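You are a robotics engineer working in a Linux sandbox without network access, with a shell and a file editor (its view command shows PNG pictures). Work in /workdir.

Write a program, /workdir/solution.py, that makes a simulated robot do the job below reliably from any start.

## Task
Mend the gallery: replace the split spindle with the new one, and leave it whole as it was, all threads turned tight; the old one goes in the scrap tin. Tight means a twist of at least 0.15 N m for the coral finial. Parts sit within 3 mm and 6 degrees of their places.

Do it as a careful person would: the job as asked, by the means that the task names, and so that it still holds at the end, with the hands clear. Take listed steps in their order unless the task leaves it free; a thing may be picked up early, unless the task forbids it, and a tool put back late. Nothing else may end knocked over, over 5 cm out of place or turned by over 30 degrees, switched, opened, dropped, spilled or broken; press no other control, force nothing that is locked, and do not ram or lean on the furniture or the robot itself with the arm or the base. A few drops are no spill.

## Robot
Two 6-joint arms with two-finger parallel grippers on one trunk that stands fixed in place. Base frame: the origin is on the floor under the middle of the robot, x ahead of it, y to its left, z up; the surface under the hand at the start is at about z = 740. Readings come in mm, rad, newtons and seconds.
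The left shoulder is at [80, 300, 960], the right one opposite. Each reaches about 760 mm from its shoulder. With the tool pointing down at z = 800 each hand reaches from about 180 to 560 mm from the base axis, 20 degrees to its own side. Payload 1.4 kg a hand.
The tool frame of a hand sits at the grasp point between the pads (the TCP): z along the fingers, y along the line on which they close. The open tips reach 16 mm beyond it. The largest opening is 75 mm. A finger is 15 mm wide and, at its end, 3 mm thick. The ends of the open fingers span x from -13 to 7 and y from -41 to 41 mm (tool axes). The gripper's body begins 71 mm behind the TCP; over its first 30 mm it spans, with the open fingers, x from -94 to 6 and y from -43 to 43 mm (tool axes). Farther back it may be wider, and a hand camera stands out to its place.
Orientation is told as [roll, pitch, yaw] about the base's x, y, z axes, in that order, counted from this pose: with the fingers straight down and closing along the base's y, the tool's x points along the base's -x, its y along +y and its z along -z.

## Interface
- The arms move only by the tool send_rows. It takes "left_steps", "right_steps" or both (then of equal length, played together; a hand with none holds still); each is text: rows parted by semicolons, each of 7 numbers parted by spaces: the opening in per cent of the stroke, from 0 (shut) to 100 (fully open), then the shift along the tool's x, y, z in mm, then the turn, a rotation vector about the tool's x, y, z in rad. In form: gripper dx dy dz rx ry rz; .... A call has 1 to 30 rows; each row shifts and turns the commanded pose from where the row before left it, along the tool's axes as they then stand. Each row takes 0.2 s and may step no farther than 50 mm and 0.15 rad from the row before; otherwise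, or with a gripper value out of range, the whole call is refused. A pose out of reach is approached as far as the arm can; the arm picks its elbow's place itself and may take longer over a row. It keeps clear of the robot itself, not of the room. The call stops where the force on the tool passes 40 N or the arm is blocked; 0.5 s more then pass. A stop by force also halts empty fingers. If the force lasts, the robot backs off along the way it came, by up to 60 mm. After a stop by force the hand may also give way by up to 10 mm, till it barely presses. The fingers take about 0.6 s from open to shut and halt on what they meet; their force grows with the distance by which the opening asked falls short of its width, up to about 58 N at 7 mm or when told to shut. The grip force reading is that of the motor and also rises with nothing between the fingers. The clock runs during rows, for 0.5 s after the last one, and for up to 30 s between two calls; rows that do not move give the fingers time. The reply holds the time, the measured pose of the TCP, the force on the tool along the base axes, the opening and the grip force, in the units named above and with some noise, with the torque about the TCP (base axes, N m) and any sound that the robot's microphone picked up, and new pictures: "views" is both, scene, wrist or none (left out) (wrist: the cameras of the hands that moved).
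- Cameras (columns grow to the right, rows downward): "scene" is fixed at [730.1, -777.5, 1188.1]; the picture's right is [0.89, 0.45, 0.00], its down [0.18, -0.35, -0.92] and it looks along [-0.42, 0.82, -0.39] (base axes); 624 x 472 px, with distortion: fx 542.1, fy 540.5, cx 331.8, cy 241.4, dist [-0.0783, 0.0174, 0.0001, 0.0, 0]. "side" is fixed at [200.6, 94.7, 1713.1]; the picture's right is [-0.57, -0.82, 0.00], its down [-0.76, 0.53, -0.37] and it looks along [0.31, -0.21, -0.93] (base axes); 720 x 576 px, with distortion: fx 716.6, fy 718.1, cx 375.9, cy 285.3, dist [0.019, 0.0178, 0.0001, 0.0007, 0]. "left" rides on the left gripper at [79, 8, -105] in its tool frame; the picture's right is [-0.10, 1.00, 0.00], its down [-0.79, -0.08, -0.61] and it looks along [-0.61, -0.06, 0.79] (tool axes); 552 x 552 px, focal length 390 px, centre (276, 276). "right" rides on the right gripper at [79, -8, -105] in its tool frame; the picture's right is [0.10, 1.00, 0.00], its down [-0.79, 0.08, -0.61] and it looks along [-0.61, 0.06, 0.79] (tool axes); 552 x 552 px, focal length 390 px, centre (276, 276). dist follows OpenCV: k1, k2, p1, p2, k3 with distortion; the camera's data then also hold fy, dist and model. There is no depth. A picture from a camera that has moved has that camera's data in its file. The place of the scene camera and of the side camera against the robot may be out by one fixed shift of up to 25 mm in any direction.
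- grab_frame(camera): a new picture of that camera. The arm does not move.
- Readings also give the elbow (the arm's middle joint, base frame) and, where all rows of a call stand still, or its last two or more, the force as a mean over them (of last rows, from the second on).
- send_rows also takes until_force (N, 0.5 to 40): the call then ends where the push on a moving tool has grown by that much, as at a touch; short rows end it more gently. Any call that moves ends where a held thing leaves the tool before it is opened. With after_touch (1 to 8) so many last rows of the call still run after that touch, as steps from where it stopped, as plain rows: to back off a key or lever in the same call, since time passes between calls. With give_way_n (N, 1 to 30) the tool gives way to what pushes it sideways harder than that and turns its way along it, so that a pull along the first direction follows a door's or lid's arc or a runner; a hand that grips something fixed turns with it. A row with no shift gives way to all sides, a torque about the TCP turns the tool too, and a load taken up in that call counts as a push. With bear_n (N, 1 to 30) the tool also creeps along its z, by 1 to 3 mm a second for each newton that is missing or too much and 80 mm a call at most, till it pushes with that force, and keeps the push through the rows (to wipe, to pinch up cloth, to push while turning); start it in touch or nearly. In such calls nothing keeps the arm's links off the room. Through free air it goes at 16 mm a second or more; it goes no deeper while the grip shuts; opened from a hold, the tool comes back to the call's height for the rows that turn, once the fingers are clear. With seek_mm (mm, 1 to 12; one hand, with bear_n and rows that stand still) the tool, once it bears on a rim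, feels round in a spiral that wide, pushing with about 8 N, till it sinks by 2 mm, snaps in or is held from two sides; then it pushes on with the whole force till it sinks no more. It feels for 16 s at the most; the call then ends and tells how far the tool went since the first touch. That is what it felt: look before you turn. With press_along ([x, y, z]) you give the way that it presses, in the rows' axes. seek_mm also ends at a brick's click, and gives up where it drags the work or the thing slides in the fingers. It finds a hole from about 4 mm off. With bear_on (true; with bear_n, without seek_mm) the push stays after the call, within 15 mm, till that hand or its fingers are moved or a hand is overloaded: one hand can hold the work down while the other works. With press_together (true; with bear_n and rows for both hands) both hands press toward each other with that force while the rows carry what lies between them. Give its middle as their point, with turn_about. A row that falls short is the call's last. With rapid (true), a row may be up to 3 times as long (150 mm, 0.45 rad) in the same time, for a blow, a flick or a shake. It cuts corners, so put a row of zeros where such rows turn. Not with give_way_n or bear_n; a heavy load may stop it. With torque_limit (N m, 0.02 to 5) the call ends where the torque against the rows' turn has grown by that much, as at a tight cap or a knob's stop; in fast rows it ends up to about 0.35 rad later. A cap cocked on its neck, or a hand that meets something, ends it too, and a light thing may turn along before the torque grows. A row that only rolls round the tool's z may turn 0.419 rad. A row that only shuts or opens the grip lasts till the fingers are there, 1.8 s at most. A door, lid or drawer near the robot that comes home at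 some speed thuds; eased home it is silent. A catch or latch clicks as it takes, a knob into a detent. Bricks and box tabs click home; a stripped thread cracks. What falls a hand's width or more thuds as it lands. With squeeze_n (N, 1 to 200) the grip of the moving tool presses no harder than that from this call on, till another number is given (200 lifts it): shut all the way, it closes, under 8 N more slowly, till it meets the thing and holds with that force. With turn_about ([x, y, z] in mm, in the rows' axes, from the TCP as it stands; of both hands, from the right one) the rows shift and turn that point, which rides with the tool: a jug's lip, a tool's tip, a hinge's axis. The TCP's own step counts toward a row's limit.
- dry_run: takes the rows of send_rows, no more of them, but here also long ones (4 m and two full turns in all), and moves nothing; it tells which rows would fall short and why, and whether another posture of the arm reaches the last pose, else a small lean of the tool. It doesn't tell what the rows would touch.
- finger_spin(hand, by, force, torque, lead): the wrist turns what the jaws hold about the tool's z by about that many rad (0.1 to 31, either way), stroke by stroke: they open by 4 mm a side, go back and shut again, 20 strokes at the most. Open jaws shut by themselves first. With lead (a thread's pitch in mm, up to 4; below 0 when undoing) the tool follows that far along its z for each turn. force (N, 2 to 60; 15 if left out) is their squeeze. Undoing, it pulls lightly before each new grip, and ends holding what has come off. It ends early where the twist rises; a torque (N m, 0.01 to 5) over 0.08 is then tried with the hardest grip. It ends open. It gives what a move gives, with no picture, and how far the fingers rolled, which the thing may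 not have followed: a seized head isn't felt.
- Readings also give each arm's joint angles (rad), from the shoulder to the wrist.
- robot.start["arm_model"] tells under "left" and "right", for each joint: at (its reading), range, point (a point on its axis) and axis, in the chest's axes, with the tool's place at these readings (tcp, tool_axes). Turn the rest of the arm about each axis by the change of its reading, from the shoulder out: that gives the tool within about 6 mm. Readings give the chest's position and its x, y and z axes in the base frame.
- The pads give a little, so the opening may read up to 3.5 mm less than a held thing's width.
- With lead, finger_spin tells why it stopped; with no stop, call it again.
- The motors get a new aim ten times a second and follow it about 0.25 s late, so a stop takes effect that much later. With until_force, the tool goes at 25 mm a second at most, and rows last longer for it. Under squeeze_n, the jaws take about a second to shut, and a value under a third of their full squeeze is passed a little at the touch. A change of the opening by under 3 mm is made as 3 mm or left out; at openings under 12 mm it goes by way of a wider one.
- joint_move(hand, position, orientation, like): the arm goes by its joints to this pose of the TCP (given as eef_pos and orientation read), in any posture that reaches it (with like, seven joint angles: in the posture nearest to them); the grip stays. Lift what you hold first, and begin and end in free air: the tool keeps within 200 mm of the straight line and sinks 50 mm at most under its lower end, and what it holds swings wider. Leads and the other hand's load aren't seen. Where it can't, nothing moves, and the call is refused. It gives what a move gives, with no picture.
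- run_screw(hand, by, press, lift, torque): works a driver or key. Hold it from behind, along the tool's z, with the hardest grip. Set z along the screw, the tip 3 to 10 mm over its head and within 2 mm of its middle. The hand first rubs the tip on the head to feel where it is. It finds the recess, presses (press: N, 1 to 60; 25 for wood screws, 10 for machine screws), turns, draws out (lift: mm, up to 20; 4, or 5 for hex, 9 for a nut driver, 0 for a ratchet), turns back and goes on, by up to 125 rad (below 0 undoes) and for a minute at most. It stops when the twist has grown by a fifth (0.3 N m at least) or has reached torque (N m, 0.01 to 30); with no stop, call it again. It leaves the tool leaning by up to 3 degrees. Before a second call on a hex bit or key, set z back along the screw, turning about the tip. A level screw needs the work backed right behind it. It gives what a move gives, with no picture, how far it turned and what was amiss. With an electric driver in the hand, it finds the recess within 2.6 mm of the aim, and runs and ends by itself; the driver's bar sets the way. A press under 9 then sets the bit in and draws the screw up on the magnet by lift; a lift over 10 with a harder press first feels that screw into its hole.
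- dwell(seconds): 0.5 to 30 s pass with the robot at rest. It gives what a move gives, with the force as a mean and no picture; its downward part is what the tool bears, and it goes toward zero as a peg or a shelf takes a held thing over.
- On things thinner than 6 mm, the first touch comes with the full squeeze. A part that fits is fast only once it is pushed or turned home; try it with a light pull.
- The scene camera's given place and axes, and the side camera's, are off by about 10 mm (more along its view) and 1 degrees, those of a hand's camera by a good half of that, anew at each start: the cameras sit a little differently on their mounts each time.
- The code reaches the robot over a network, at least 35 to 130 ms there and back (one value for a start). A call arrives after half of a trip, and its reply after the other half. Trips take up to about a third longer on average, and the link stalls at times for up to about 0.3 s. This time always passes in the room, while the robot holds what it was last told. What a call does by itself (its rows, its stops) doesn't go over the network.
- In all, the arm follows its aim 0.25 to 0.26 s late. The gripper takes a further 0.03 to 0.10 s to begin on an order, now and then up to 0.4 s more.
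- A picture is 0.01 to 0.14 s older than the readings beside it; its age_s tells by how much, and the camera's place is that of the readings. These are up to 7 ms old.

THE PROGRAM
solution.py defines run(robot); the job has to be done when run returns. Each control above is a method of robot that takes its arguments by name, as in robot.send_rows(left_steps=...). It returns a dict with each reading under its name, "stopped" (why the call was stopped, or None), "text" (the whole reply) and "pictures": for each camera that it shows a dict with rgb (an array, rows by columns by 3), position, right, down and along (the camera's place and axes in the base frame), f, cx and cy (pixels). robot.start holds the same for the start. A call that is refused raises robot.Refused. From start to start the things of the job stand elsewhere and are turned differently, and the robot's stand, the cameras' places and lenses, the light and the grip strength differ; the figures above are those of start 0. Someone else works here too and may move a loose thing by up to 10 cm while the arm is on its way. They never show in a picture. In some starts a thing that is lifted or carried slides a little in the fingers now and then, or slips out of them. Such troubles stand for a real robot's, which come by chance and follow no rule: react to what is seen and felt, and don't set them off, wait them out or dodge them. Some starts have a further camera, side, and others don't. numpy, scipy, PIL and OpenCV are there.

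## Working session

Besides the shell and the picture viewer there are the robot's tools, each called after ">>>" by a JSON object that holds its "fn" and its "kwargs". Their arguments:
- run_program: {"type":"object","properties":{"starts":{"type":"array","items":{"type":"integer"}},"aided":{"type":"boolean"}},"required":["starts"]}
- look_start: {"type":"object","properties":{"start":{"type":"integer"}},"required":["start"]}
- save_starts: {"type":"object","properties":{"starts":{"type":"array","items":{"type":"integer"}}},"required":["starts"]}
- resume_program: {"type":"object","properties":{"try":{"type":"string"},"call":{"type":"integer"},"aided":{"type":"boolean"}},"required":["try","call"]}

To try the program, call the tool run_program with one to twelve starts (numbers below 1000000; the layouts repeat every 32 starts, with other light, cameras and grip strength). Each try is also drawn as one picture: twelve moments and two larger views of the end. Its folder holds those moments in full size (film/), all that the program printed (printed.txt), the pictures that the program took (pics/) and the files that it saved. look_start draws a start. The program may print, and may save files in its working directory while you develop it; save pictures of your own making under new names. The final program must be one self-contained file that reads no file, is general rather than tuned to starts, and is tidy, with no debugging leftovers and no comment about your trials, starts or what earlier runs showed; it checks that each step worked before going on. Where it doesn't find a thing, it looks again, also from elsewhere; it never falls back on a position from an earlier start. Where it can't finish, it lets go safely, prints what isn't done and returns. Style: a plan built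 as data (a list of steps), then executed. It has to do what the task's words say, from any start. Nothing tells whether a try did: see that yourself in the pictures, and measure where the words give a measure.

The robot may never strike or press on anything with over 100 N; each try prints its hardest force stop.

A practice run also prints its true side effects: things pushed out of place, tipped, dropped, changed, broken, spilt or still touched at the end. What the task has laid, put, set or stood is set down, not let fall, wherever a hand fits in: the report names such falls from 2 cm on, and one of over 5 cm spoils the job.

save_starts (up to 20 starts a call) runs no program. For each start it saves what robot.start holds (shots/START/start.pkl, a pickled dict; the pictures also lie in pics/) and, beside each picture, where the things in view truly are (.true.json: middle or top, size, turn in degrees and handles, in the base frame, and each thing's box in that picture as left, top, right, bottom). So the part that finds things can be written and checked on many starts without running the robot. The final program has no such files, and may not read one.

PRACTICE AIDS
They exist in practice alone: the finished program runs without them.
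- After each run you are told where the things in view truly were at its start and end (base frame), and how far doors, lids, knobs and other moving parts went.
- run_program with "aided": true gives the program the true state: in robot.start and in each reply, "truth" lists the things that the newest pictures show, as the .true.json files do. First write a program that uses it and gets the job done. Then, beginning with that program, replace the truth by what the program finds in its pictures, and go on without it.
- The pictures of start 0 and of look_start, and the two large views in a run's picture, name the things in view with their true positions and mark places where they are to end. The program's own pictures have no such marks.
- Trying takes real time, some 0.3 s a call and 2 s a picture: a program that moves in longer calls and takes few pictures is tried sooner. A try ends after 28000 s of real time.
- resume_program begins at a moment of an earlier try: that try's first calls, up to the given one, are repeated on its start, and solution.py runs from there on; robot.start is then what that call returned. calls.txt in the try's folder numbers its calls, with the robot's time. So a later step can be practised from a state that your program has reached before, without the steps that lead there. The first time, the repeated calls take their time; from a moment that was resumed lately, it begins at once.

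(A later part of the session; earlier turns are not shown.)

```bash
cd /workdir; diff -ru tmp/src_v7 src | grep -v '^Only' | head -500
```

```text
diff -ru tmp/src_v7/d_arm.py src/d_arm.py
--- tmp/src_v7/d_arm.py	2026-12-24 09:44:49.534695003 +0000
+++ src/d_arm.py	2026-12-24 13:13:36.235784333 +0000
@@ -124,24 +124,26 @@
         return self.links(joints)[..., -1, :, :] @ self.tool
 
     def inverse(self, goals, near=None):
-        """The joints for these poses, and by how much they miss them."""
+        """The joints for these poses, and by how much they miss them. Close by, the place goes before the turn."""
         joints = np.zeros(goals.shape[:-2] + (6,)) + (self.rest if near is None else near)
+        (low, high), lever = self.limits.T, 200 if near is None else 50
         if near is None:
             away = goals[..., :2, 3] - self.points[0, :2]
             joints[..., 0], joints[..., 5] = np.arctan2(away[..., 1], away[..., 0]), 0
         for _ in range(30):
             links = self.links(joints)
             pose = links[..., -1, :, :] @ self.tool
-            miss = np.concatenate([(goals - pose)[..., :3, 3], 200 * untwist(goals @ inv(pose))[..., 3:]], -1)
-            if abs(miss).max() < 0.02:
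+            miss = np.concatenate([(goals - pose)[..., :3, 3], lever * untwist(goals @ inv(pose))[..., 3:]], -1)
+            if abs(miss).max() < 1e-4 * lever:
                 break
             axes = (links[..., :3, :3] @ self.axes[..., None])[..., 0]
             points = (links[..., :3, :3] @ self.points[..., None])[..., 0] + links[..., :3, 3]
-            slope = np.concatenate([np.cross(axes, pose[..., None, :3, 3] - points), 200 * axes], -1)
+            slope = np.concatenate([np.cross(axes, pose[..., None, :3, 3] - points), lever * axes], -1)
+            slope[np.where((slope @ miss[..., None])[..., 0] < 0, joints <= low, joints >= high)] = 0
             step = np.linalg.solve(slope @ np.swapaxes(slope, -1, -2) + 25 * np.eye(6),
                                    slope @ miss[..., None])[..., 0]
             step /= np.maximum(1, abs(step).max(-1, keepdims=True) / 0.4)
-            joints = np.clip(joints + step, *self.limits.T)
+            joints = np.clip(joints + step, low, high)
         return joints, norm(miss, axis=-1)
 
 
@@ -414,11 +416,12 @@
         self.follow([self.joints_for(first, self.aim)[0] + TAKE_UP], pace=15, ease=[4])
         return self.glide(second, pose, pace=5, ease=[5])
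 
-    def stir(self, pose, size):
-        """Circle round a pose in rounds that widen to a size and narrow again."""
+    def stir(self, pose, size, skew=0.0):
+        """Circle round a pose in rounds that widen to a size and narrow again, and turn to and fro by a skew."""
+        place = shift(*pose[:3, 3])
         for angle in np.linspace(0, 6 * np.pi, 25) if size else []:
-            radius = size * min(1, 1.6 * np.sin(angle / 6))
-            self.glide(shift(radius * np.cos(angle), radius * np.sin(angle)) @ pose)
+            x, y, z = min(1, 1.6 * np.sin(angle / 6)) * np.sin([angle + np.pi / 2, angle, 4 / 3 * angle])
+            self.glide(shift(size * x, size * y) @ place @ turn(z=skew * z) @ inv(place) @ pose)
         return self.pause()
 
     def rise(self, height, pace=10):
diff -ru tmp/src_v7/e_job.py src/e_job.py
--- tmp/src_v7/e_job.py	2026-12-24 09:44:49.534720921 +0000
+++ src/e_job.py	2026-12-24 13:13:36.236416192 +0000
@@ -26,9 +26,9 @@
     if kind.round:
         tilt, along, side = np.arange(0, 51, 5), np.zeros(11), 0
     else:
-        tilt, along, side = grid(range(0, 31, 5), range(-60, 61, 20), (0, 180))
+        tilt, along, side = grid(range(-20, 41, 5), range(-60, 61, 20), (0, 180))
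     return (turn(z=side) @ np.array([top_grasp(kind, *each) for each in zip(tilt, along)]),
-            0.8 * abs(tilt - 10 * kind.round) + 0.2 * abs(along))
+            0.8 * abs(tilt - 10 * kind.round) + 10 * (tilt < 0) + 0.2 * abs(along))
 
 
 def any_grasps(kind, pose):
@@ -428,7 +428,7 @@
             for caution in CAUTIONS:
                 options = [(each, (arm, *way))
                            for arm, worth, poses, grasps in self.takings(part, part.pose, choice, caution)
-                           for each, *way in zip(worth + judge(arm, part, goal, grasps)[0], poses, grasps)
+                           for each, *way in zip(worth + judge(arm, part, goal, grasps, caution)[0], poses, grasps)
                            if each > -np.inf]
                 if options:
                     return self.take(part, *best_of(options), caution)
@@ -573,7 +573,7 @@
 
     def bring(self, arm, pose):
         """Carry the held part over a pose, and tell that pose turned the way in which it is put."""
-        worth, poses = best_heading(self.use(arm), arm.part, pose, [inv(arm.hold)], 0.5)
+        worth, poses = best_heading(self.use(arm), arm.part, pose, [inv(arm.hold)], 0.4)
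         pose = best_of(zip(worth, poses), f'the hand cannot put the {arm.part.name} there')
         arm.travel(hover(arm.part, pose) @ inv(arm.hold))
         return pose
@@ -596,7 +596,7 @@
     def lay_down(self, arm, floor, tin=None):
         """Lay the held spindle down: it is leant over, stood on the floor and lowered about its foot."""
         part, length = arm.part, arm.part.kind.grip_height
-        end = best_of(zip(*best_laying(arm, part, floor, inv(arm.hold)[None], 0.5)),
+        end = best_of(zip(*best_laying(arm, part, floor, inv(arm.hold)[None], 0.4)),
                       f'the hand cannot lay the {part.name} there')
         axis, last = (end @ arm.hold)[:3, 2], np.arccos(12 / length)
         arc = [shift(*unit(axis[:2]) * length * (np.sin(angle) - np.sin(last)),
@@ -616,23 +616,34 @@
 
     def enter(self, arm, pose, depths, witness=None):
         """Start the held part on its stud or in its socket: dab round the place till it sinks past the rim."""
-        rim, allowance = arm.part.kind.entry, np.zeros(2)
+        rim, hold, strays = arm.part.kind.entry, arm.hold, []
         pose = shift(z=rim - pose[2, 3]) @ pose
-        for *dab, skew in DABS:
+        for dab in np.array(DABS):
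             self.check_load(arm, witness)
-            place = shift(*dab + allowance) @ pose @ turn(z=skew)
-            arm.descend(shift(z=-7) @ place @ inv(arm.hold), 15)
-            for depth in depths:
-                arm.glide(shift(z=-depth - 4.5) @ place @ inv(arm.hold), pace=2).go()
-                log('  dab', np.round(dab, 1), depth, arm.load[:3, 3], arm.foot)
-                if arm.load[2, 3] > rim - depth or self.check_load(arm, witness) > rim - depth:
-                    break
-            else:
+            if arm.part.kind.long and strays and lean(inv(hold) @ arm.hold) > 2:
+                arm.descend(shift(8, 0, -5) @ pose @ inv(hold), 22).go()    # the studs' tips press it level again
+                arm.rise(10).go()
+                self.check_load(arm, witness)
+            x, y, skew = dab - np.sum(strays, 0) / (len(strays) + 0.5)    # the arm strays alike each time
+            place = shift(x, y) @ pose @ turn(z=skew)
+            arm.descend(shift(z=-7) @ place @ inv(arm.hold), 15).go()
+            strays.append(np.clip([*(arm.load - place)[:2, 3], bearing((inv(place) @ arm.load)[:, 0])], -4, 4))
+            log('  dab', np.round(dab, 1), 2.5, arm.load[:3, 3], arm.foot, 'stray', strays[-1])
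+            if all(self.sinks(arm, shift(z=-depth) @ place, witness) for depth in depths):
                 return
-            allowance -= 0.3 * ((arm.load - pose)[:2, 3] - dab).clip(-2, 2)
             arm.glide(shift(z=8) @ pose @ inv(arm.hold), pace=6, ease=[4]).go()
         raise Trouble(f'the {arm.part.name} will not go in')
 
+    def sinks(self, arm, pose, witness):
+        """Press the held part beyond a pose, and tell whether it gets there. A long one may hang by one end."""
+        aim = shift(z=-4.5) @ pose @ inv(arm.hold)
+        for size in (0, 4) if arm.part.kind.long else [0]:
+            arm.glide(aim, pace=2).stir(aim, size, 1.8).go()
+            log('  sinks', size, pose[2, 3], arm.load[:3, 3], arm.foot)
+            if arm.load[2, 3] < pose[2, 3] and self.check_load(arm, witness) < pose[2, 3]:
+                return True
+        return False
+
     def press_home(self, arm, pose, witness=None):
         """Press the held part down to a pose, and work it to and fro if it catches."""
         for size in (0, 3, 5, 7):
@@ -681,7 +692,7 @@
 
     def scrap(self, name):
         tin = self.parts['tin']
-        if not self.busy_arm:
+        if tin.lost or not self.busy_arm:
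             self.locate(tin)
         part = self.part(name)
         floor = carry(tin.pose, (0, 0, TIN_FLOOR))
```

```bash
cd /workdir/dev; export OMP_NUM_THREADS=1; (time python3 t15.py "[0,23,2,19,8,13]" 0 > /tmp/a.txt 2>&1) 2>&1 | grep real & (time python3 t15.py "[3,6,7,1,4]" 0 > /tmp/b.txt 2>&1) 2>&1 | grep real; wait; tail -n 20 /tmp/a.txt /tmp/b.txt
```

```text
real	1m27.051s
real	1m45.785s
==> /tmp/a.txt <==
0 (508, -160, -90) sim 912 pics 195 cpu 17
23 (508, -210, -90) sim 901 pics 195 cpu 17
2 (458, -160, -90) sim 841 pics 184 cpu 18
19 (458, -210, -90) sim 828 pics 180 cpu 18
8 (458, -110, -90) sim 850 pics 183 cpu 19
13 (458, -60, -90) sim 833 pics 179 cpu 16

==> /tmp/b.txt <==
3 (408, -10, -90) sim 877 pics 197 cpu 17
6 (408, -60, -90) sim 825 pics 176 cpu 15
7 (408, -110, -90) sim 952 pics 204 cpu 18
1 (402, 175, -45) sim 898 pics 198 cpu 17
4 (437, 140, -45) sim 1028 pics 217 cpu 19
```

```bash
cd /workdir; sed -n 1,460p src/e_job.py
```

```text
# ---------------------------------------------------------------- choosing poses

HEADINGS = np.arange(-15, 196, 15)
CAUTIONS = (1.0, 0.55)          # the shares of the usual room and reserve of reach that will do
PITCH, THREAD = 1.0, 5.5        # of the finials' threads: the mm a turn, and how far they are engaged
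SWING, WRIST_PACE = 0.36, 24    # of a stroke, in rad and mm a row
TIGHT = 0.27                    # N m as read; the joints' friction takes up to 0.1 of that


def hand_pose(point, heading, tilt):
    """The tool with its pads at a point and its fingers leaning forward along a heading."""
    return shift(*point) @ turn(z=heading) @ turn(y=-np.asarray(tilt)) @ DOWN @ inv(shift(*PAD))


def top_grasp(kind, tilt, along=0):
    """The tool's pose on a part, in the part's frame, heading along its x."""
    if kind.grip_height:
        return hand_pose((along, 0, kind.grip_height), 0, tilt)
    pose = hand_pose((0, 0, 0), 0, tilt)
    corner = carry(pose, FINGER_CORNER)
    return shift(*((-np.interp(tilt, (0, 15, 30, 45), (5.3, 4.4, 2, 0)), 0, 0.3) - corner)) @ pose


def plain_grasps(kind):
    """The grasps on a part that stands upright, and how awkward each of them is."""
    if kind.round:
        tilt, along, side = np.arange(0, 51, 5), np.zeros(11), 0
    else:
        tilt, along, side = grid(range(-20, 41, 5), range(-60, 61, 20), (0, 180))
    return (turn(z=side) @ np.array([top_grasp(kind, *each) for each in zip(tilt, along)]),
            0.8 * abs(tilt - 10 * kind.round) + 10 * (tilt < 0) + 0.2 * abs(along))


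def any_grasps(kind, pose):
    """The grasps on a part that has fallen, and how awkward each of them is."""
    if kind.round:
        step, depths = (10, (0, 0.6, 1)) if kind.grip_height else (4, [1])
        tilt, height, shallow = grid(range(-180, 180, step), kind.girdles, depths)
        grasps = hand_pose((0, 0, height), 0, tilt) @ shift(*np.outer(np.subtract(PAD, FINGERTIP), shallow))
        return grasps, 0.4 * abs(height - kind.girdles[0]) + 15 * shallow ** 2
    roll = 90 * round(np.degrees(np.arctan2(*pose[2, 1:3])) / 90)
    tilt, along, side = grid(range(-30, 51, 10), range(-150, 151, 15), (0, 180))
    low = np.ptp(carry(turn(x=roll), kind.solid.corners)[:, 2]) / 2
    grasps = shift(*kind.middle) @ turn(x=-roll) @ hand_pose((along, 0, max(11 - low, 3)), side, tilt)
    return grasps, 0.2 * abs(tilt) + 0.2 * abs(along)


def on_its_support(part, x, y):
    """The covariance of a resting part that may have slid by so much."""
    if abs(part.pose[2, :3]).max() > 0.9999:
        return spread((x, y, 0.02), (0.02, 0.02, 1.5))
    return spread((x, y, 0.7), 1.5 if lying(part.pose) else 0.7)


def hover(part, pose):
    """The pose over this one in which a part is clear of its stud, its socket or its neighbours."""
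    return shift(z=max(part.kind.entry + 14 - pose[2, 3], 25) if part.threaded(pose) else 25) @ pose


def merit(arm, poses, rise=0.0, part=None, opening=STROKE, caution=1.0):
    """How well an arm can take these poses and rise from them; -inf where it cannot."""
    room, worth = clearance(arm.obstacles(), poses, HAND_BALLS), np.full(poses.shape[:-2], -np.inf)
    free = room > 14 * caution - 7
    for pose in arm.scene.blocked:
        free &= norm(carry(poses - pose, HAND_BALLS[-4:, :3]), axis=-1).max(-1) > 35
    fingers = np.vstack([finger_balls(opening + 6 * caution), finger_balls(max(opening - 14 * caution, 0))[:8]])
    free[free] = clearance(arm.obstacles(but=part), shift(z=2) @ poses[free], fingers) > 0
    if free.any():
        joints, margin = arm.joints_for(np.array([poses[free], shift(z=rise) @ poses[free]]))
        ease = 60 * np.minimum(margin.min(0), 0.4) + np.minimum(room[free], 15) - 3 * abs(joints[0, :, 5])
        worth[free] = np.where(margin.min(0) > 0.09 * caution, ease, -np.inf)
    return worth


def best_of(options, complaint=''):
    """The choice of the highest worth among (worth, choice) pairs."""
    worth, choice = max(options, key=lambda option: option[0], default=(-np.inf, None))
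    if worth == -np.inf:
        raise Trouble(complaint)
    return choice


def best_heading(arm, part, places, grasps, caution=1.0):
    """For each grasp: its best merit on the part in one of these places, and the part's pose for it."""
    places = np.reshape(places, (-1, 1, 4, 4))
    poses = (places @ turn(z=np.arange(0, 360, 15) if part.kind.round else [0])).reshape(-1, 4, 4)
    worth = merit(arm, poses @ np.array(grasps)[:, None], (hover(part, poses[0]) - poses[0])[2, 3],
                  part, part.kind.span(grasps[0]) + 14 * caution, caution)
    worth -= 40 * abs(poses @ np.array(grasps)[:, None])[..., 2, 1]    # fingers level
    worth -= 0.07 * norm((poses - part.home)[:, :3, 3], axis=1) + 0.3 * poses[:, 2, 3]    # near, and low down
    return worth.max(1), poses[worth.argmax(1)]


def best_laying(arm, part, floor, grasps, caution=1.0):
    """For each grasp of a spindle: the best merit of a pose that holds it leaning on a floor, and that pose."""
    poses = hand_pose(np.add(floor, (0, 0, 15)), *grid(HEADINGS, range(-20, 51, 5)))
    leaning = lean(poses @ inv(grasps)[:, None])
    worth = merit(arm, poses, 60, part, 30, caution) + np.minimum(leaning, 50) + leaning / 10
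    worth[(leaning < 29 * caution) | (leaning > 91)] = -np.inf
    worth[abs(carry(grasps, PAD)[:, 2] - part.kind.grip_height) > 9 / caution] = -np.inf
    return worth.max(1), poses[worth.argmax(1)]


def pushings(arm, part, way):
    """The poses of the shut fingers close behind a part: of each the merit, the pose and the stroke of a push."""
    middle, floor = carry(part.pose, part.kind.middle), carry(part.pose, part.kind.solid.corners)[:, 2].min()
    depth, _ = cast(moved(shift(*200 * unit(way) - middle) @ part.pose, part.shapes), unit(way)[None])
    heading, about_x, about_y, back = grid(range(-45, 226, 15), range(0, 46, 9), range(-40, 41, 10), range(2, 17, 2))
    poses, fingers = turn(about_x, about_y) @ hand_pose((0, 0, 0), heading, 0), finger_balls(0)
    poses[:, :3, 3] += middle - np.outer(200 - depth + back, unit(way)) - carry(poses, FINGERTIP)
    poses[:, 2, 3] += floor + 2 - carry(poses, fingers[:, :3])[..., 2].min(1)
    gap = clearance(moved(part.pose, part.shapes), poses, np.vstack([fingers, fingers - (0, 0, 3, 0)]))
    room = clearance(arm.obstacles(but=part), shift(z=2) @ poses, fingers, 3) + np.minimum(gap, 3)
    room[(abs(gap - 2.5) > 2.5) | (clearance(arm.obstacles(), poses, HAND_BALLS) < 1)] = -np.inf
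    poses, gap, room = (each[np.argsort(lean(poses @ DOWN) / 100 - room)[:600]] for each in (poses, gap, room))
    strokes = way + np.outer(gap + 6, unit(way))
    path = np.array([poses @ shift(z=-20), poses, shift(*strokes.T / 2) @ poses, shift(*strokes.T) @ poses])
    return zip(merit(arm, path, 20, part, -2, CAUTIONS[-1]).min(0) + 8 * room, poses, strokes)


def way_out(arm, part, grip):
    """The steepest way in which the hand can lift a part freely, as the shift for each mm of height."""
    if not part.astray or part.threaded(part.pose):
        return np.array([0, 0, 1])
    slant, angle = grid((0, 0.3, 0.6, 1, 1.5), np.radians(range(0, 360, 30)))
    ways = np.c_[slant * np.cos(angle), slant * np.sin(angle), np.ones(len(slant))]
    balls = np.vstack([HAND_BALLS, finger_balls(arm.opening), part_balls(part, inv(grip))])
    poses = shift(*np.multiply.outer(ways.T, (12, 18, 25, 35))) @ part.pose @ grip
    return ways[np.argmax(clearance(arm.obstacles(but=part), poses, balls, 2.5).min(1) - slant)]


class Turning:
    """A hand that turns a finial on its stud, stroke by stroke, between two headings."""

    def __init__(self, arms, finial, elsewhere):
        """Choose the arm and the grasp that are quickest and also serve for the finial's other place."""
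        tilts, options = np.arange(0, 51, 5), []
        grasps = np.array([top_grasp(FINIAL, tilt) for tilt in tilts])
        for arm in arms:
            headings = bearing(finial.home[:3, 3] - arm.shoulder) + np.arange(-102, 103, 6)
            worth = merit(arm, finial.home @ turn(z=headings) @ grasps[:, None], 16, finial, 40)
            for grip, row, there in zip(grasps, worth, best_heading(arm, finial, elsewhere, grasps)[0]):
                degrees_a_row = np.degrees(min(SWING, WRIST_PACE / norm(carry(grip, WRIST_POINT)[:2])))
                for first, after in np.flatnonzero(np.diff(np.r_[0, row > 12, 0])).reshape(-1, 2):
                    low, high = headings[first], headings[after - 1]
                    rows_a_turn = 360 * (2 / degrees_a_row + 26 / (high - low + 1))
                    options.append((row[first:after].mean() + there - rows_a_turn / 2, (arm, grip, low, high)))
        self.finial = finial
        self.arm, self.grip, self.low, self.high = best_of(options, f'no hand can turn the {finial.name}')
        self.middle, self.turns_a_stroke = (self.low + self.high) / 2, (self.high - self.low) / 360
        log('  turning', self.arm.side, lean(self.grip @ DOWN), self.low, self.high)

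    @property
    def height(self):
        """How far the finial stands over its seat."""
        return (self.finial.pose - self.finial.home)[2, 3]

    def swing(self, heading, rise=0.0, ease=(5, 2)):
        """Turn the hand about the stud to a heading."""
        hand = self.arm.pose_at(self.arm.aim) @ inv(self.grip)
        now = (bearing(hand[:, 0]) - self.middle + 180) % 360 + self.middle - 180
        poses = shift(z=np.linspace(0, rise, 16)) @ self.finial.pose @ turn(z=np.linspace(now, heading, 16))
        self.finial.pose = shift(z=rise) @ self.finial.pose
        return self.arm.glide(*poses @ self.grip, pace=WRIST_PACE, swing=SWING, ease=ease)

    def reach(self, heading):
        """Swing the open fingers to a heading, and see how high the finial stands."""
        arm, finial = self.arm, self.finial
        arm.grip(FINIAL.width + 14)
        self.swing(heading).go(rapid=True)
        for _ in range(3):
            arm.look()
            fit = arm.sight(finial, finial.pose, spread((0.4, 0.4, 2), 2 if self.height > 4 else 0.3))
            if fit.share < SEEN:
                finial.lost = True
                raise Trouble(f'the {finial.name} is not on its stud')
            finial.pose = shift(z=max(0, (fit.pose - finial.home)[2, 3])) @ finial.home
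            aim = finial.pose @ turn(z=heading) @ self.grip
            log('  height', (fit.pose - finial.home)[:3, 3], 'lean', lean(fit.pose), 'miss', (arm.pose - aim)[:3, 3], 'drift', arm.errors[DRIFT][[0, 1, 5]] * [1, 1, 57])
            if (abs(arm.pose - aim)[:3, 3] < (2.5, 2.5, 3)).all():
                break
            arm.descend(aim).go()

    def comes_up(self):
        """Pull lightly on the finial, and tell whether it rises."""
        arm, here = self.arm, self.arm.pose
        arm.glide(shift(z=7) @ here, pace=4).pause().go()
        log('  rise', (arm.pose - here)[2, 3])
        if (arm.pose - here)[2, 3] > 3.2:
            return True
        arm.glide(here).pause()
        return False

    def tighten(self):
        """Turn on in small steps with a firm grip, till the twist is read twice in a row."""
        for _ in range(6):
            self.reach(self.high)
            self.arm.grip(0).go(squeeze_n=45)
            twists = [0]
            for heading in np.arange(self.high - 5, self.low, -5):
                self.swing(heading, ease=[2]).go()
                twists.append(self.arm.read('ft_torque')[2])
                if min(twists[-2:]) > TIGHT:
                    return
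        raise Trouble(f'the {self.finial.name} does not get tight')


# ---------------------------------------------------------------- the job

# Where the right hand waits and looks round from, in the robot's frame: point, heading, tilt.
LOOKOUTS = [((270, -370, 1050), 42, 32), ((310, -250, 1060), 15, 28), ((260, -130, 1060), 65, 30),
            ((300, -380, 1060), -15, 28)]
DABS = [(0, 0, 0)] * 2 + [(radius * np.cos(angle), radius * np.sin(angle), 0.2 * radius * np.sin(2 * angle))
                          for radius, angle in zip(np.linspace(1.2, 3.2, 10), 2.4 * np.arange(10))]
ON_BASE = [(x, -68, BASE_TOP) for x in (0, -60, 60, -110, 110, -136, 136)]
ON_BOARD = [(-210, -130, 0), (190, -140, 0), (-200, -185, 0), (-260, -110, 0)]
OPEN_PLACES = {CAP: [(0, -150, 8), (0, -190, 8)], RAIL: [ON_BASE[0], (0, -76, BASE_TOP), (0, -198, 8)],
               **dict.fromkeys((FINIAL, COLLAR, SPINDLE, SPLIT_SPINDLE), ON_BASE + ON_BOARD)}
PUSHES = {(0, -1, 0): (80, 56, 44, 36, 28, 20, 12), (0, 1, 0): (12,),
          **dict.fromkeys([(1, 0, 0), (-1, 0, 0)], (130, 80, 50, 30, 14))}


class Job:
    def __init__(self, robot):
        self.scene = Scene()
        self.parts, self.arms = self.scene.parts, self.scene.arms
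        self.arms += [Arm(robot, side, self.scene) for side in ('right', 'left')]
        for side, x in zip(('left', 'right'), POSTS):
            self.scene.add(f'{side} finial', FINIAL, shift(x, 0, 130))
            self.scene.add(f'{side} collar', COLLAR, shift(x, 0, 123))
        self.scene.add('cap', CAP, shift(z=114))
        self.scene.add('rail', RAIL, shift(z=POST_TOP))
        for x in SOCKETS:
            self.scene.add(f'spindle at {x}', SPINDLE, shift(x, 0, BASE_TOP - 10))

    @staticmethod
    def lookout(arm, index=0):
        (x, y, z), heading, tilt = LOOKOUTS[index]
        sign = 1 if arm.side == 'right' else -1
        return arm.chain.inverse(hand_pose((x, sign * y, z), sign * heading, tilt))[0]

    def use(self, arm):
        """An arm comes to the work; the other makes way, unless it holds something."""
        for other in self.arms:
            if other is not arm and other.at_work and not other.part:
                other.travel(joints=self.lookout(other))
            other.at_work = other is arm or other.part is not None
        return arm

    @property
    def busy_arm(self):
        return next((arm for arm in self.arms if arm.part), None)

    def nearest_arm(self, point):
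        return self.busy_arm or min(self.arms, key=lambda arm: norm((point - arm.shoulder)[:2]) - 60 * arm.at_work)

    # ------------------------------------------------------------ finding things

    @staticmethod
    def guess_gallery(eye, view):
        """The gallery's pose in the robot's frame that best explains the colours in a view."""
        probes = [('teal', 1.0, [(x, y, 38) for x in range(-150, 151, 60) for y in (-88, -55, -20)]),
                  ('teal', -1.0, [(x, -125, 20) for x in range(-150, 151, 100)]
                   + [(x, y, 30) for x in (-195, 195) for y in (-80, -20)]),
                  ('oak', 0.6, [(x, 0, 120) for x in range(-120, 121, 40)]),
                  ('coral', 0.4, [(x, 0, 150) for x in POSTS])]
        xs, ys = np.mgrid[250:680:10, -480:481:10].reshape(2, -1)
        options = []
        for heading in range(-180, 1, 6):
            poses, score = shift(xs, ys, BOARD_HEIGHT) @ turn(z=heading), 0
            for paint, weight, points in probes:
                seen = carry(eye @ poses, points)
                score += weight * (sample(view.map(paint, 4), view.pixels(seen)) * view.shows(seen)).mean(1)
            options.append((score.max(), poses[score.argmax()]))
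        return best_of(options)

    def find_gallery(self):
        for arm in self.arms:
            arm.glide(shift(z=90) @ arm.pose).follow(np.linspace(arm.aim, self.lookout(arm), 20), ease=EASE).go()
        for arm in self.arms[::-1]:
            if not any(self.survey(self.use(arm), index) for index in range(len(LOOKOUTS))):
                raise Trouble('the gallery is not to be seen')

    def survey(self, arm, index):
        """Look for the gallery from a lookout and then from nearer; tell whether it is found."""
        arm.follow(np.linspace(arm.aim, self.lookout(arm, index), 20), ease=EASE).go()
        view = arm.picture()
        arm.assume(inv(self.guess_gallery(arm.mount @ inv(arm.chain.forward(arm.joints)), view)))
        if not arm.take_bearings(view, 0.4):
            return False
        point = carry(arm.base, (350, -150 if arm.side == 'right' else 150, 1010))
        arm.travel(hand_pose(point, bearing((0, 40, 0) - point), 15))
        return arm.take_bearings(arm.picture(), 1.5)

    def views_of(self, points, arm=None, but=None, count=3):
        """Look at these points from one side after the other, and yield the arm each time."""
        points = np.array(points, float)
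        middle = points.mean(0)
        arm = self.use(arm or self.nearest_arm(middle))
        heading, tilt, away = grid(HEADINGS, (0, 12, 24, 36), (190, 250, 320, 400))
        aims = carry(inv(arm.mount), np.outer(away, GAZE))
        poses = hand_pose(middle, heading, tilt) @ shift(*(PAD - aims).T)
        worth = merit(arm, poses) - away / 10
        worth[clearance(arm.obstacles(), poses, np.vstack([HAND_BALLS, finger_balls(STROKE)])) < 25] = -np.inf
        arm.opening = arm.opening if arm.part else STROKE
        hand = moved(arm.mount, finger_shapes(arm.opening) + [(PALM, SAME)])
        others = self.scene.everything(but) + arm.trunk()
        others += self.busy_arm.hand() if self.busy_arm not in (None, arm) else []
        for index in np.flatnonzero(worth > -np.inf):
            eye = arm.mount @ inv(poses[index])
            seen = carry(eye, points)
            depth, _ = cast(moved(eye, others) + hand, unit(seen))
            worth[index] += 150 * np.mean(arm.view.shows(seen * [1.1, 1.1, 1]) & (depth > norm(seen, axis=1) - 18))
        sides = unit((poses @ inv(arm.mount))[:, :3, 3] - middle)
        for _ in range(count):
            index = best_of(zip(worth, range(len(worth))), 'there is no place to look from')
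            worth -= 80 * np.maximum(1 - norm(sides - sides[index], axis=1) / 0.6, 0)
            if arm.route(arm.joints_for(poses[index])[0]) is not None:
                arm.travel(poses[index])
            arm.look()
            yield arm

    def find_split_spindle(self):
        """The split spindle is the one that is much browner than the rest."""
        bellies = np.array([[(x, 0, z) for z in range(55, 80, 4)] for x in SOCKETS])
        for arm in self.views_of(bellies.mean(1)):
            hue = np.median(sample(arm.view.hue, arm.view.pixels(carry(arm.eye, bellies))), 1)
            *_, second, first = np.argsort(hue[:, 0])
            log('hue', hue[:, 0])
            if hue[first, 0] - hue[second, 0] > 0.1:
                old = self.parts.pop(f'spindle at {SOCKETS[first]}')
                self.scene.add('split spindle', SPLIT_SPINDLE, old.home)
                return
        raise Trouble('no spindle looks split')

    def find_new_spindle(self):
        new = Part('new spindle', SPINDLE, self.parts['split spindle'].home)
        for arm in self.views_of([(x, y, z) for x, y in RACK_HOLES for z in (20, 80)]):
            fit = max((arm.sight(new, shift(x, y, 4), spread((3, 3, 0.7), 1)) for x, y in RACK_HOLES),
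                      key=lambda fit: fit.share)
            if fit.share > 0.6:
                new.pose, self.parts[new.name] = fit.pose, new
                return
        raise Trouble('the new spindle is not to be seen')

    def find_tin(self):
        self.scene.add('tin', TIN, shift(-300, 20))
        self.locate(self.parts['tin'])

    def confirm(self, arm, part, doubt=4.0, may_be_hidden=False):
        """Check in a new picture that a part rests where it is thought to, and note its pose."""
        arm.look()
        fit = arm.sight(part, part.pose, on_its_support(part, doubt if part.kind.round else 1.0, doubt))
        log('  confirm', part.name, untwist(fit.pose) * [1, 1, 1, 57, 57, 57])
        if may_be_hidden and not fit.count:
            return
        if fit.share < SEEN:
            part.lost = True
            raise Trouble(f'the {part.name} is not where it should be')
        if not part.seated:
            part.pose = fit.pose

    def spot(self, arm, part):
        """Look for a part in the newest picture, where it was and anywhere else; tell whether it is found."""
        fit = arm.sight(part, part.pose, on_its_support(part, 5, 5))
        if part.lost or not fit.sure or fit.share < 0.7:
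            part.lost = part.astray = True
            fit = self.examine(arm, part, [fit] + arm.sightings(part))
        if fit:
            part.pose, part.lost = self.scene.settled(part, fit.pose), False
            log('  spot', part.name, carry(part.pose, part.kind.middle), lean(part.pose), untwist(fit.pose) * [1, 1, 1, 57, 57, 57], fit.share)
        return not part.lost

    def examine(self, arm, part, fits):
        """Follow up sightings from two more sides, and tell the one that bears out best, if any."""
        fits = [fit for fit in fits if fit.sure and self.scene.overlap(part, fit.pose[None]) < 4.6]
        fits = sorted(fits, key=lambda fit: -fit.evidence)[:8]
        if not fits:
            return None
        evidence, shares = np.array([fit.evidence for fit in fits]) / 2, 0
        for arm in self.views_of(carry(fits[0].pose, part.kind.solid.corners[::5]), arm, part, 2):
            fits = [arm.sight(part, fit.pose, fit.cov + spread(0.8, 0.3)) for fit in fits]
            evidence += [fit.evidence for fit in fits]
            shares += np.array([(fit.share * fit.count, fit.count + 1) for fit in fits])
        matched, count = shares[evidence.argmax()]
        log('  examine', evidence, matched, count)
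        return fits[evidence.argmax()] if matched > 0.6 * count + 10 else None

    def locate(self, part):
        """Find a part anew: where it was, then round that place, then all over the board."""
        middle = carry(part.pose, part.kind.middle)[:2]
        squares = sorted(((x, y) for x in range(-330, 331, 165) for y in (-170, -10)),
                         key=lambda square: norm(square - middle))
        xs, ys = np.mgrid[-90:91:90, -90:91:90].reshape(2, -1)
        areas = [] if part.lost else [carry(part.pose, [part.kind.solid.low, part.kind.solid.high])]
        areas += [self.scene.ground(x + xs, np.minimum(y + ys, 100)) for x, y in [middle] + squares]
        if not any(self.spot(arm, part) for area in areas for arm in self.views_of(area, but=part, count=2)):
            raise Trouble(f'the {part.name} is not to be seen')

    def part(self, name):
        """The part of this name, found again if it has been lost."""
        if self.parts[name].lost:
            self.locate(self.parts[name])
        return self.parts[name]

    # ------------------------------------------------------------ taking and putting

    def takings(self, part, pose, choice, caution):
        """For each arm that can take a part in a pose: the arm, and the worths, the part's poses and the grasps."""
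        (grasps, awkward), kind, alike = choice, part.kind, SAME
        if kind.long and part.astray:
            alike = turn(x=(0, -8, 8))    # the shutting fingers roll it that far
        elif kind.either_way_up and lying(pose):
            alike = turn(x=(0, 180))
        for arm in self.arms:
            worth, poses = best_heading(arm, part, pose @ kind.about_middle(alike), grasps, caution)
            some = worth > -np.inf
            if some.any():
                yield arm, (worth - awkward + 4 * arm.at_work)[some], poses[some], grasps[some]

    def fetch(self, part, goal, judge=best_heading):
        """Take a part with the arm and the grasp that serve best for a move to the goal."""
        for _ in range(6):
            if part.held:
                return self.busy_arm
            at_one_go = lying(part.pose) and not part.kind.stands_alone
            choice = any_grasps(part.kind, part.pose) if at_one_go else plain_grasps(part.kind)
            for caution in CAUTIONS:
                options = [(each, (arm, *way))
                           for arm, worth, poses, grasps in self.takings(part, part.pose, choice, caution)
                           for each, *way in zip(worth + judge(arm, part, goal, grasps, caution)[0], poses, grasps)
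                           if each > -np.inf]
                if options:
                    return self.take(part, *best_of(options), caution)
            if not any(remedy(part) for remedy in [self.push, self.turn_up][::-1 if lying(part.pose) else 1]):
                break
            self.locate(part)
        raise Trouble(f'no hand can move the {part.name}')

    def stages(self, part, angles):
        """The poses at these leans in which a part can be let go in the open, and those in which it then rests."""
        kind, others = part.kind, self.scene.shapes(lambda other: other is not part)
        places = shift(*np.transpose(OPEN_PLACES[kind]))[:, None] @ turn(z=range(0, 360, 180 if kind.long else 15))
        pairs = [[kind.resting(kind.tipped(side * each)) for each in (angle, angles[0])]
                 for angle in angles for side in (1, -1)]
        poses = (places[:, :, None, None] @ pairs).reshape(-1, 2, 4, 4)
        return poses[clearance(others, poses[:, 0], part_balls(part, SAME)) > 12].swapaxes(0, 1)

    def prospects(self, part, poses):
        """How well a round part that lies in each of these poses could be stood up."""
        kind, best = part.kind, np.full(len(poses), -80.0)
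        goals = self.stages(part, kind.releases[0])[0] if kind.stands_alone else part.home @ turn(z=range(0, 360, 15))
        for arm, (grasp, awkward) in product(self.arms, zip(*any_grasps(kind, SAME))):
            here = merit(arm, poses @ turn(z=(0, 180))[:, None] @ grasp, 25, part, kind.width + 8, CAUTIONS[-1])
            if (here > -np.inf).any():
                there = merit(arm, shift(z=1) @ goals @ grasp, 25, part, kind.width - 4, CAUTIONS[-1])
                best = np.maximum(best, here.max(0) + there.max(initial=-np.inf) - awkward)
        return best

    def turn_up(self, part):
```

```bash
cd /workdir; sed -n 460,870p src/e_job.py
```

```text
    def turn_up(self, part):
        """Put a part that rests awkwardly in the open, as nearly upright as can be; tell whether there is a way."""
        kind = part.kind
        takings = {caution: list(self.takings(part, part.pose, any_grasps(kind, part.pose), caution))
                   for caution in CAUTIONS}
        for angles in kind.releases if any(takings.values()) else []:
            stages, rests = self.stages(part, angles)
            liking = self.prospects(part, rests) / 2 if kind.round and angles[0] else 0
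            liking -= 0.3 * abs(lean(stages) - angles[0]) + abs(stages - part.pose)[:, :3, 3] @ (0.03, 0, 0.1)
            for caution_there, caution in product(CAUTIONS, CAUTIONS):
                options = []
                for arm, *ways in takings[caution]:
                    for worth, pose, grasp in zip(*ways):
                        there = merit(arm, shift(z=1) @ stages @ grasp, 25, part, kind.span(grasp) - 4, caution_there)
                        options += [(each, (arm, stage, pose, grasp))
                                    for each, stage in zip(worth + liking + there, stages) if each > -np.inf]
                if options:
                    arm, stage, pose, grasp = best_of(options)
                    log('  turn up', arm.side, lean(stage).round(), stage[:3, 3], caution, caution_there)
                    self.let_settle(self.take(part, arm, pose, grasp, caution), stage, stage @ grasp)
                    return True
        return False

    def let_settle(self, arm, stage, pose):
        """With the hand over a pose, lower the held part as far as in the stage, and let it tip as it will."""
        part = arm.part
        arm.travel(shift(z=25) @ pose)
        self.check_load(arm)
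        lowest, ground = carry(np.array([arm.load, stage]), part.kind.solid.corners)[..., 2].min(1)
        arm.descend(shift(z=(arm.pose - pose)[2, 3] + ground - lowest - 1) @ pose).go()
        arm.put_down(arm.load)
        part.lost = True
        arm.grip(arm.span + 14).pause(3).rise(45).go()

    def push(self, part):
        """Push a part with the shut fingers to where it is easier to grip; tell whether there is a way."""
        def ease(pose):
            choice = any_grasps(part.kind, pose) if lying(pose) or part.kind.long else plain_grasps(part.kind)
            return max((worth.max() + 30 * caution for caution in CAUTIONS
                        for _, worth, _, _ in self.takings(part, pose, choice, caution)), default=-100)

        start, to_beat, options = part.pose, ease(part.pose) + 10, []
        for direction, lengths in PUSHES.items():
            gain = -np.inf
            for way in np.outer(lengths, direction):
                end = self.scene.slid(part, way)
                if end is not None and (gain := max(ease(end), gain - 20)) > to_beat:
                    options += [(worth / 2 + gain - abs(norm(way) - 36) / 5, (arm, way, *each))
                                for arm in self.arms for worth, *each in pushings(arm, part, way)]
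        if not any(worth > -np.inf for worth, _ in options):
            return False
        arm, way, pose, stroke = best_of(options)
        log('  push', arm.side, way, stroke, carry(pose, FINGERTIP), pose[:3, 2])
        up = pose[:3, 2] / pose[2, 2]
        self.use(arm).opening = 40
        arm.travel(shift(*40 * up) @ pose)
        self.confirm(arm, part)
        pose = shift(*(part.pose - start)[:2, 3]) @ pose
        part.pose, part.lost = shift(*way) @ start, True
        arm.grip(0).descend(shift(*16 * up) @ pose, up=up).go()
        pose = shift(*(shift(*16 * up) @ pose - arm.pose)[:2, 3] / 2) @ pose
        arm.glide(pose, shift(*stroke) @ pose, pace=3).pause(2).go()
        arm.glide(shift(*stroke + 45 * up - 6 * unit(way)) @ pose, pace=8, ease=[4]).go()
        return True

    def take(self, part, arm, pose, grasp, caution=1.0):
        """Grip a part, which rests in this pose or one like it, and lift it clear."""
        alike = inv(part.pose) @ pose
        grip, span, (allowance, miss) = alike @ grasp, part.kind.span(grasp), np.zeros((2, 3))
        self.use(arm).opening = span + 14 * caution
        up = way_out(arm, part, grip)
        arm.travel(shift(*up * (35 if lying(pose) else part.kind.headroom)) @ part.pose @ grip)
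        self.confirm(arm, part)
        for _ in range(4):
            arm.descend(shift(*allowance) @ part.pose @ grip, max(9, miss[2] + 9), up).go()
            self.confirm(arm, part, 1.0, may_be_hidden=True)
            miss = (arm.pose - part.pose @ grip)[:3, 3]
            if (abs(miss) < (1.3, 1.3, 2 if lying(pose) else 1.6 if part.kind.grip_height else 0.9)).all():
                break
            allowance -= ((0.4, 0.4, 0.7) if miss[2] < 6 else (0.8, 0.8, 0)) * miss.clip(-4, 4)
        if miss[2] > 6:
            self.scene.blocked.append(part.pose @ grip)
            raise Trouble(f'the fingers do not get round the {part.name}')
        least, most = (0.6 * span - 1, span + 5) if lying(pose) else (span - 3.4, span + 1 + 3 * part.astray)
        arm.grip(least - 3).go(squeeze_n=200)
        if not (least < arm.read('opening') < most and arm.read('gripper_force') > 4):
            part.lost = True
            raise Trouble(f'the fingers have missed the {part.name}')
        arm.take_up(part, part.pose @ alike, grasp)
        self.lift(arm, shift(*25 * up[:2]) @ part.pose @ alike)
        self.check_load(arm)
        return arm

    def lift(self, arm, pose):
        """Draw the held part up till it is clear over a pose, and work it loose if it catches."""
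        aim = hover(arm.part, pose) @ inv(arm.hold)
        for size in (0, 4):
            arm.glide(aim, pace=6, ease=[4]).stir(aim, size).go()
            if (aim - arm.pose)[2, 3] < 9:
                return
        raise Trouble(f'the {arm.part.name} is stuck')

    def check_load(self, arm, witness=None):
        """See in a new picture where the held part is, and tell the height of its foot."""
        arm.look()
        if witness:
            witness.look()
            arm.look_at_load(witness)
            log('  witness', untwist(arm.load) * [1, 1, 1, 57, 57, 57])
        if not arm.still_holds() or not arm.look_at_load():
            raise Trouble(f'the {arm.part.name} does not sit in the fingers')
        log('  load', arm.part.name, untwist(arm.load) * [1, 1, 1, 57, 57, 57], 'lean', lean(arm.load).round(1))
        return arm.foot

    def bring(self, arm, pose):
        """Carry the held part over a pose, and tell that pose turned the way in which it is put."""
        worth, poses = best_heading(self.use(arm), arm.part, pose, [inv(arm.hold)], 0.4)
        pose = best_of(zip(worth, poses), f'the hand cannot put the {arm.part.name} there')
        arm.travel(hover(arm.part, pose) @ inv(arm.hold))
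        return pose

    def let_go(self, arm, pose):
        """Open the fingers round a part that rests in this pose, rise, and see that it stays."""
        part = arm.part
        arm.glide(arm.pose).pause().grip(part.kind.width + 12)
        arm.put_down(pose)
        arm.rise(part.kind.headroom).go()
        self.confirm(arm, part, 2.0)

    def set_down(self, arm, place=None):
        """Put the held part down in a place, or else in a berth."""
        pose = self.bring(arm, self.scene.free_berths(arm.part) if place is None else place)
        self.check_load(arm)
        arm.descend(shift(z=-3) @ pose @ inv(arm.hold), 12).go()
        self.let_go(arm, shift(*(arm.load - pose)[:2, 3]) @ pose)

    def lay_down(self, arm, floor, tin=None):
        """Lay the held spindle down: it is leant over, stood on the floor and lowered about its foot."""
        part, length = arm.part, arm.part.kind.grip_height
        end = best_of(zip(*best_laying(arm, part, floor, inv(arm.hold)[None], 0.4)),
                      f'the hand cannot lay the {part.name} there')
        axis, last = (end @ arm.hold)[:3, 2], np.arccos(12 / length)
        arc = [shift(*unit(axis[:2]) * length * (np.sin(angle) - np.sin(last)),
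                     length * (np.cos(angle) - np.cos(last))) @ end
               for angle in np.linspace(min(np.arccos(axis[2]), last), last, 8)]
        arm.travel(shift(z=38) @ arc[0])
        self.check_load(arm)
        if tin:
            self.confirm(arm, tin)
        arm.glide(arc[0], pace=8, ease=[5]).go()
        arm.grip(0).glide(*arc, pace=3).go(squeeze_n=9)
        lying = shift(z=part.kind.width / 2) @ turn(z=bearing(axis)) @ turn(y=90) @ shift(z=-length)
        arm.put_down(shift(*floor) @ lying)
        arm.grip(part.kind.width + 14).rise(60, 15).go(squeeze_n=200)
        arm.look()
        self.spot(arm, part)

    def enter(self, arm, pose, depths, witness=None):
        """Start the held part on its stud or in its socket: dab round the place till it sinks past the rim."""
        rim, hold, strays = arm.part.kind.entry, arm.hold, []
        pose = shift(z=rim - pose[2, 3]) @ pose
        for dab in np.array(DABS):
            self.check_load(arm, witness)
            if arm.part.kind.long and strays and lean(inv(hold) @ arm.hold) > 2:
                arm.descend(shift(8, 0, -5) @ pose @ inv(hold), 22).go()    # the studs' tips press it level again
                arm.rise(10).go()
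                self.check_load(arm, witness)
            x, y, skew = dab - np.sum(strays, 0) / (len(strays) + 0.5)    # the arm strays alike each time
            place = shift(x, y) @ pose @ turn(z=skew)
            arm.descend(shift(z=-7) @ place @ inv(arm.hold), 15).go()
            strays.append(np.clip([*(arm.load - place)[:2, 3], bearing((inv(place) @ arm.load)[:, 0])], -4, 4))
            log('  dab', np.round(dab, 1), 2.5, arm.load[:3, 3], arm.foot, 'stray', strays[-1])
            if all(self.sinks(arm, shift(z=-depth) @ place, witness) for depth in depths):
                return
            arm.glide(shift(z=8) @ pose @ inv(arm.hold), pace=6, ease=[4]).go()
        raise Trouble(f'the {arm.part.name} will not go in')

    def sinks(self, arm, pose, witness):
        """Press the held part beyond a pose, and tell whether it gets there. A long one may hang by one end."""
        aim = shift(z=-4.5) @ pose @ inv(arm.hold)
        for size in (0, 4) if arm.part.kind.long else [0]:
            arm.glide(aim, pace=2).stir(aim, size, 1.8).go()
            log('  sinks', size, pose[2, 3], arm.load[:3, 3], arm.foot)
            if arm.load[2, 3] < pose[2, 3] and self.check_load(arm, witness) < pose[2, 3]:
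                return True
        return False

    def press_home(self, arm, pose, witness=None):
        """Press the held part down to a pose, and work it to and fro if it catches."""
        for size in (0, 3, 5, 7):
            aim = shift(z=-4) @ pose @ inv(arm.hold)
            arm.glide(aim, pace=3).stir(aim, size).go()
            lack = self.check_load(arm, witness) - pose[2, 3]
            log('  press', size, 'lack', lack)
            if lack < 2:
                return
            if lean(arm.load) > 3 and not arm.part.kind.round:
                break
        raise Trouble(f'the {arm.part.name} will not go down')

    # ------------------------------------------------------------ the steps for plain parts

    def take_off(self, name, berths):
        part = self.part(name)
        part.berths = berths
        if not part.berthed:
            self.set_down(self.fetch(part, self.scene.free_berths(part)))

    def put_on(self, name):
        """Put a part in its home. The ends of a long one are watched by the other hand's camera."""
        part, witness = self.part(name), None
        if part.seated:
            return
        if not part.kind.round and not part.held:
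            self.locate(part)
        arm = self.fetch(part, part.home)
        pose = self.bring(arm, part.home)
        if not part.kind.round:
            other, sign = (self.arms[1], -1) if arm is self.arms[0] else (self.arms[0], 1)
            witness = next(self.views_of([(sign * x, -15, z) for x in (-140, 90, 165) for z in (100, 165)], other))
        self.enter(arm, pose, (2.5, 7), witness)
        self.press_home(arm, pose, witness)
        self.let_go(arm, part.home)

    def check_spindles(self):
        """See that all spindles stand in their sockets, and put back any that does not."""
        row = [part for part in self.parts.values() if part.kind is SPINDLE]
        arm = next(self.views_of([(x, 0, z) for x in SOCKETS for z in (50, 108)]))
        for part in row:
            part.lost |= part.seated and arm.sight(part, part.home, spread(0.5, 1)).share < SEEN
        for part in sorted(row, key=lambda part: not part.held):
            self.put_on(part.name)

    def scrap(self, name):
        tin = self.parts['tin']
        if tin.lost or not self.busy_arm:
            self.locate(tin)
        part = self.part(name)
        floor = carry(tin.pose, (0, 0, TIN_FLOOR))
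        within_reach = self.takings(part, part.pose, any_grasps(part.kind, part.pose), 1.0)
        if part.held or not self.in_tin(part) or any(within_reach):
            self.lay_down(self.fetch(part, floor, best_laying), floor, tin)
        if not self.in_tin(self.part(name)):
            raise Trouble(f'the {name} is not in the tin')

    def in_tin(self, part):
        return TIN.solid.gap(carry(inv(self.parts['tin'].pose) @ part.pose, part.kind.middle)) < 0

    # ------------------------------------------------------------ the steps for the finials

    def come_to(self, turning):
        """Bring the open fingers round a finial that stands on its stud."""
        arm, finial = self.use(turning.arm), turning.finial
        finial.pose, arm.opening = shift(z=turning.height) @ finial.home, FINIAL.width + 14
        aim = finial.pose @ turn(z=turning.middle) @ turning.grip
        arm.travel(shift(z=FINIAL.headroom) @ aim)
        self.confirm(arm, finial, 1.0)
        finial.pose = shift(z=turning.height) @ finial.home
        arm.descend(aim)

    def unscrew(self, name, berths):
        finial = self.part(name)
        if finial.held or not finial.over_home(finial.pose):
            return self.take_off(name, berths)
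        finial.berths = berths
        turning = Turning(self.arms, finial, self.scene.free_berths(finial))
        arm = turning.arm
        self.come_to(turning)
        for turned in np.arange(0, 10, turning.turns_a_stroke):
            turning.reach(turning.low)
            arm.grip(FINIAL.width - 6)
            turning.swing(turning.high, PITCH * turning.turns_a_stroke).go(rapid=True, squeeze_n=200)
            if max(turning.height, PITCH * turned) > THREAD - 0.3 and turning.comes_up():
                break
        else:
            raise Trouble(f'the {name} does not come off')
        finial.pose = shift(z=THREAD) @ finial.home
        arm.take_up(finial, arm.pose @ inv(turning.grip), turning.grip)
        arm.rise(14, 6).go()
        self.check_load(arm)
        self.set_down(arm)

    def screw_on(self, name):
        """Start a finial on its stud, run it down with a light grip, and tighten it."""
        finial = self.part(name)
        if finial.held or not finial.over_home(finial.pose):
            arm = self.fetch(finial, finial.home)
            self.enter(arm, self.bring(arm, finial.home), (2.7,))
            self.let_go(arm, shift(z=THREAD) @ finial.home)
        turning = Turning(self.arms, finial, finial.home)
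        arm, turns_to_spare = turning.arm, 1.1
        self.come_to(turning)
        for _ in np.arange(0, turning.height / PITCH + 4, turning.turns_a_stroke):
            turning.reach(turning.high)
            turns_to_spare -= turning.turns_a_stroke * (turning.height < 0.6)
            arm.grip(0)
            turning.swing(turning.low, -min(turning.height, PITCH * turning.turns_a_stroke))
            arm.go(rapid=True, squeeze_n=12)
            if turns_to_spare < 0:
                break
        turning.tighten()
        arm.grip(FINIAL.width + 14).go(squeeze_n=200)
        turning.reach(turning.middle)
        arm.rise(FINIAL.headroom).go()
        if turning.height > 2:
            raise Trouble(f'the {name} is tight but stands proud')

    def clear_away(self):
        self.use(None)

    # ------------------------------------------------------------ after a step has failed

    def recover(self):
        """Take stock of what the hands hold, and bring them up into free air."""
        for arm in self.arms:
            arm.start_afresh(arm.chain.inverse(arm.told, arm.joints)[0])
            arm.take_readings(arm.robot.dwell(seconds=0.5))
            part = arm.part
            if part and not arm.still_holds():
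                x, y = arm.load[:2, 3]
                carried_off = norm((x, y) - part.pose[:2, 3]) > 30
                part.lost = True
                arm.put_down(shift(*self.scene.ground([x], [y])[0]) if carried_off else part.pose)
            if arm.part:
                pose = arm.load
                if part.over_home(pose):
                    pose = shift(*pose[:3, 3]) @ turn(z=bearing(pose[:, 0]))
                arm.glide(pose @ inv(arm.hold), pace=6, swing=0.02).go(squeeze_n=200)
                self.lift(arm, pose)
            elif arm.at_work:
                self.withdraw(arm)

    def withdraw(self, arm):
        arm.grip(np.clip(arm.read('opening'), 40, STROKE)).go(squeeze_n=200)
        if clearance(arm.obstacles(), arm.pose[None], finger_balls(arm.opening)) < 15:
            arm.rise(40).go()

    def put_away(self):
        """Put down what a hand still holds."""
        self.recover()
        arm = self.busy_arm
        if arm and arm.part.berths:
            self.set_down(arm)
        elif arm:
            self.lay_down(arm, ON_BASE[0])

    def release(self):
        """Leave a part that is stuck where it is."""
        if arm := self.busy_arm:
            arm.put_down(arm.load)
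            self.withdraw(arm.glide(arm.pose))


ASIDE = [(side * x, y, z) for side in (-1, 1)
         for x, y, z in ((135, -75, BASE_TOP), (85, -75, BASE_TOP), (240, -70, 0), (195, -150, 0), (265, -140, 0))]
ON_BATTENS = [(0, -150, 8)]
ON_CAP = [(0, -150, 17)]

PLAN = [
    ('find_gallery',),
    ('find_split_spindle',),
    ('find_new_spindle',),
    ('find_tin',),
    ('unscrew', 'right finial', ASIDE),
    ('take_off', 'right collar', ASIDE),
    ('unscrew', 'left finial', ASIDE),
    ('take_off', 'left collar', ASIDE),
    ('take_off', 'cap', ON_BATTENS),
    ('take_off', 'rail', ON_CAP),
    ('scrap', 'split spindle'),
    ('put_on', 'new spindle'),
    ('check_spindles',),
    ('put_on', 'rail'),
    ('put_on', 'cap'),
    ('put_on', 'left collar'),
    ('screw_on', 'left finial'),
    ('put_on', 'right collar'),
    ('screw_on', 'right finial'),
    ('clear_away',),
]
WAY_OUT = [('put_away',), ('release',), ('clear_away',)]
REMEDIES = [None, 'recover', 'recover', 'put_away', 'recover']    # what goes before each attempt at a step


def attempt(robot, job, action, *details):
    """Do a step, again if it goes wrong, and tell whether it has worked."""
    for remedy in REMEDIES:
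        try:
            if remedy:
                getattr(job, remedy)()
            getattr(job, action)(*details)
            return True
        except (Trouble, robot.Refused) as trouble:
            log('TROUBLE', trouble, [x.name for x in __import__('traceback').extract_tb(trouble.__traceback__)])
            print(f'{words(action, *details)}: {trouble}')
    return False


def words(action, name='', *_):
    return f"{action.replace('_', ' ')} {name}".strip()


def run(robot):
    job = Job(robot)
    for number, step in enumerate(PLAN):
        if not attempt(robot, job, *step):
            print('Not done:', '; '.join(words(*step) for step in PLAN[number:]))
            for step in WAY_OUT:
                attempt(robot, job, *step)
            return
    print('The gallery is mended.')
```

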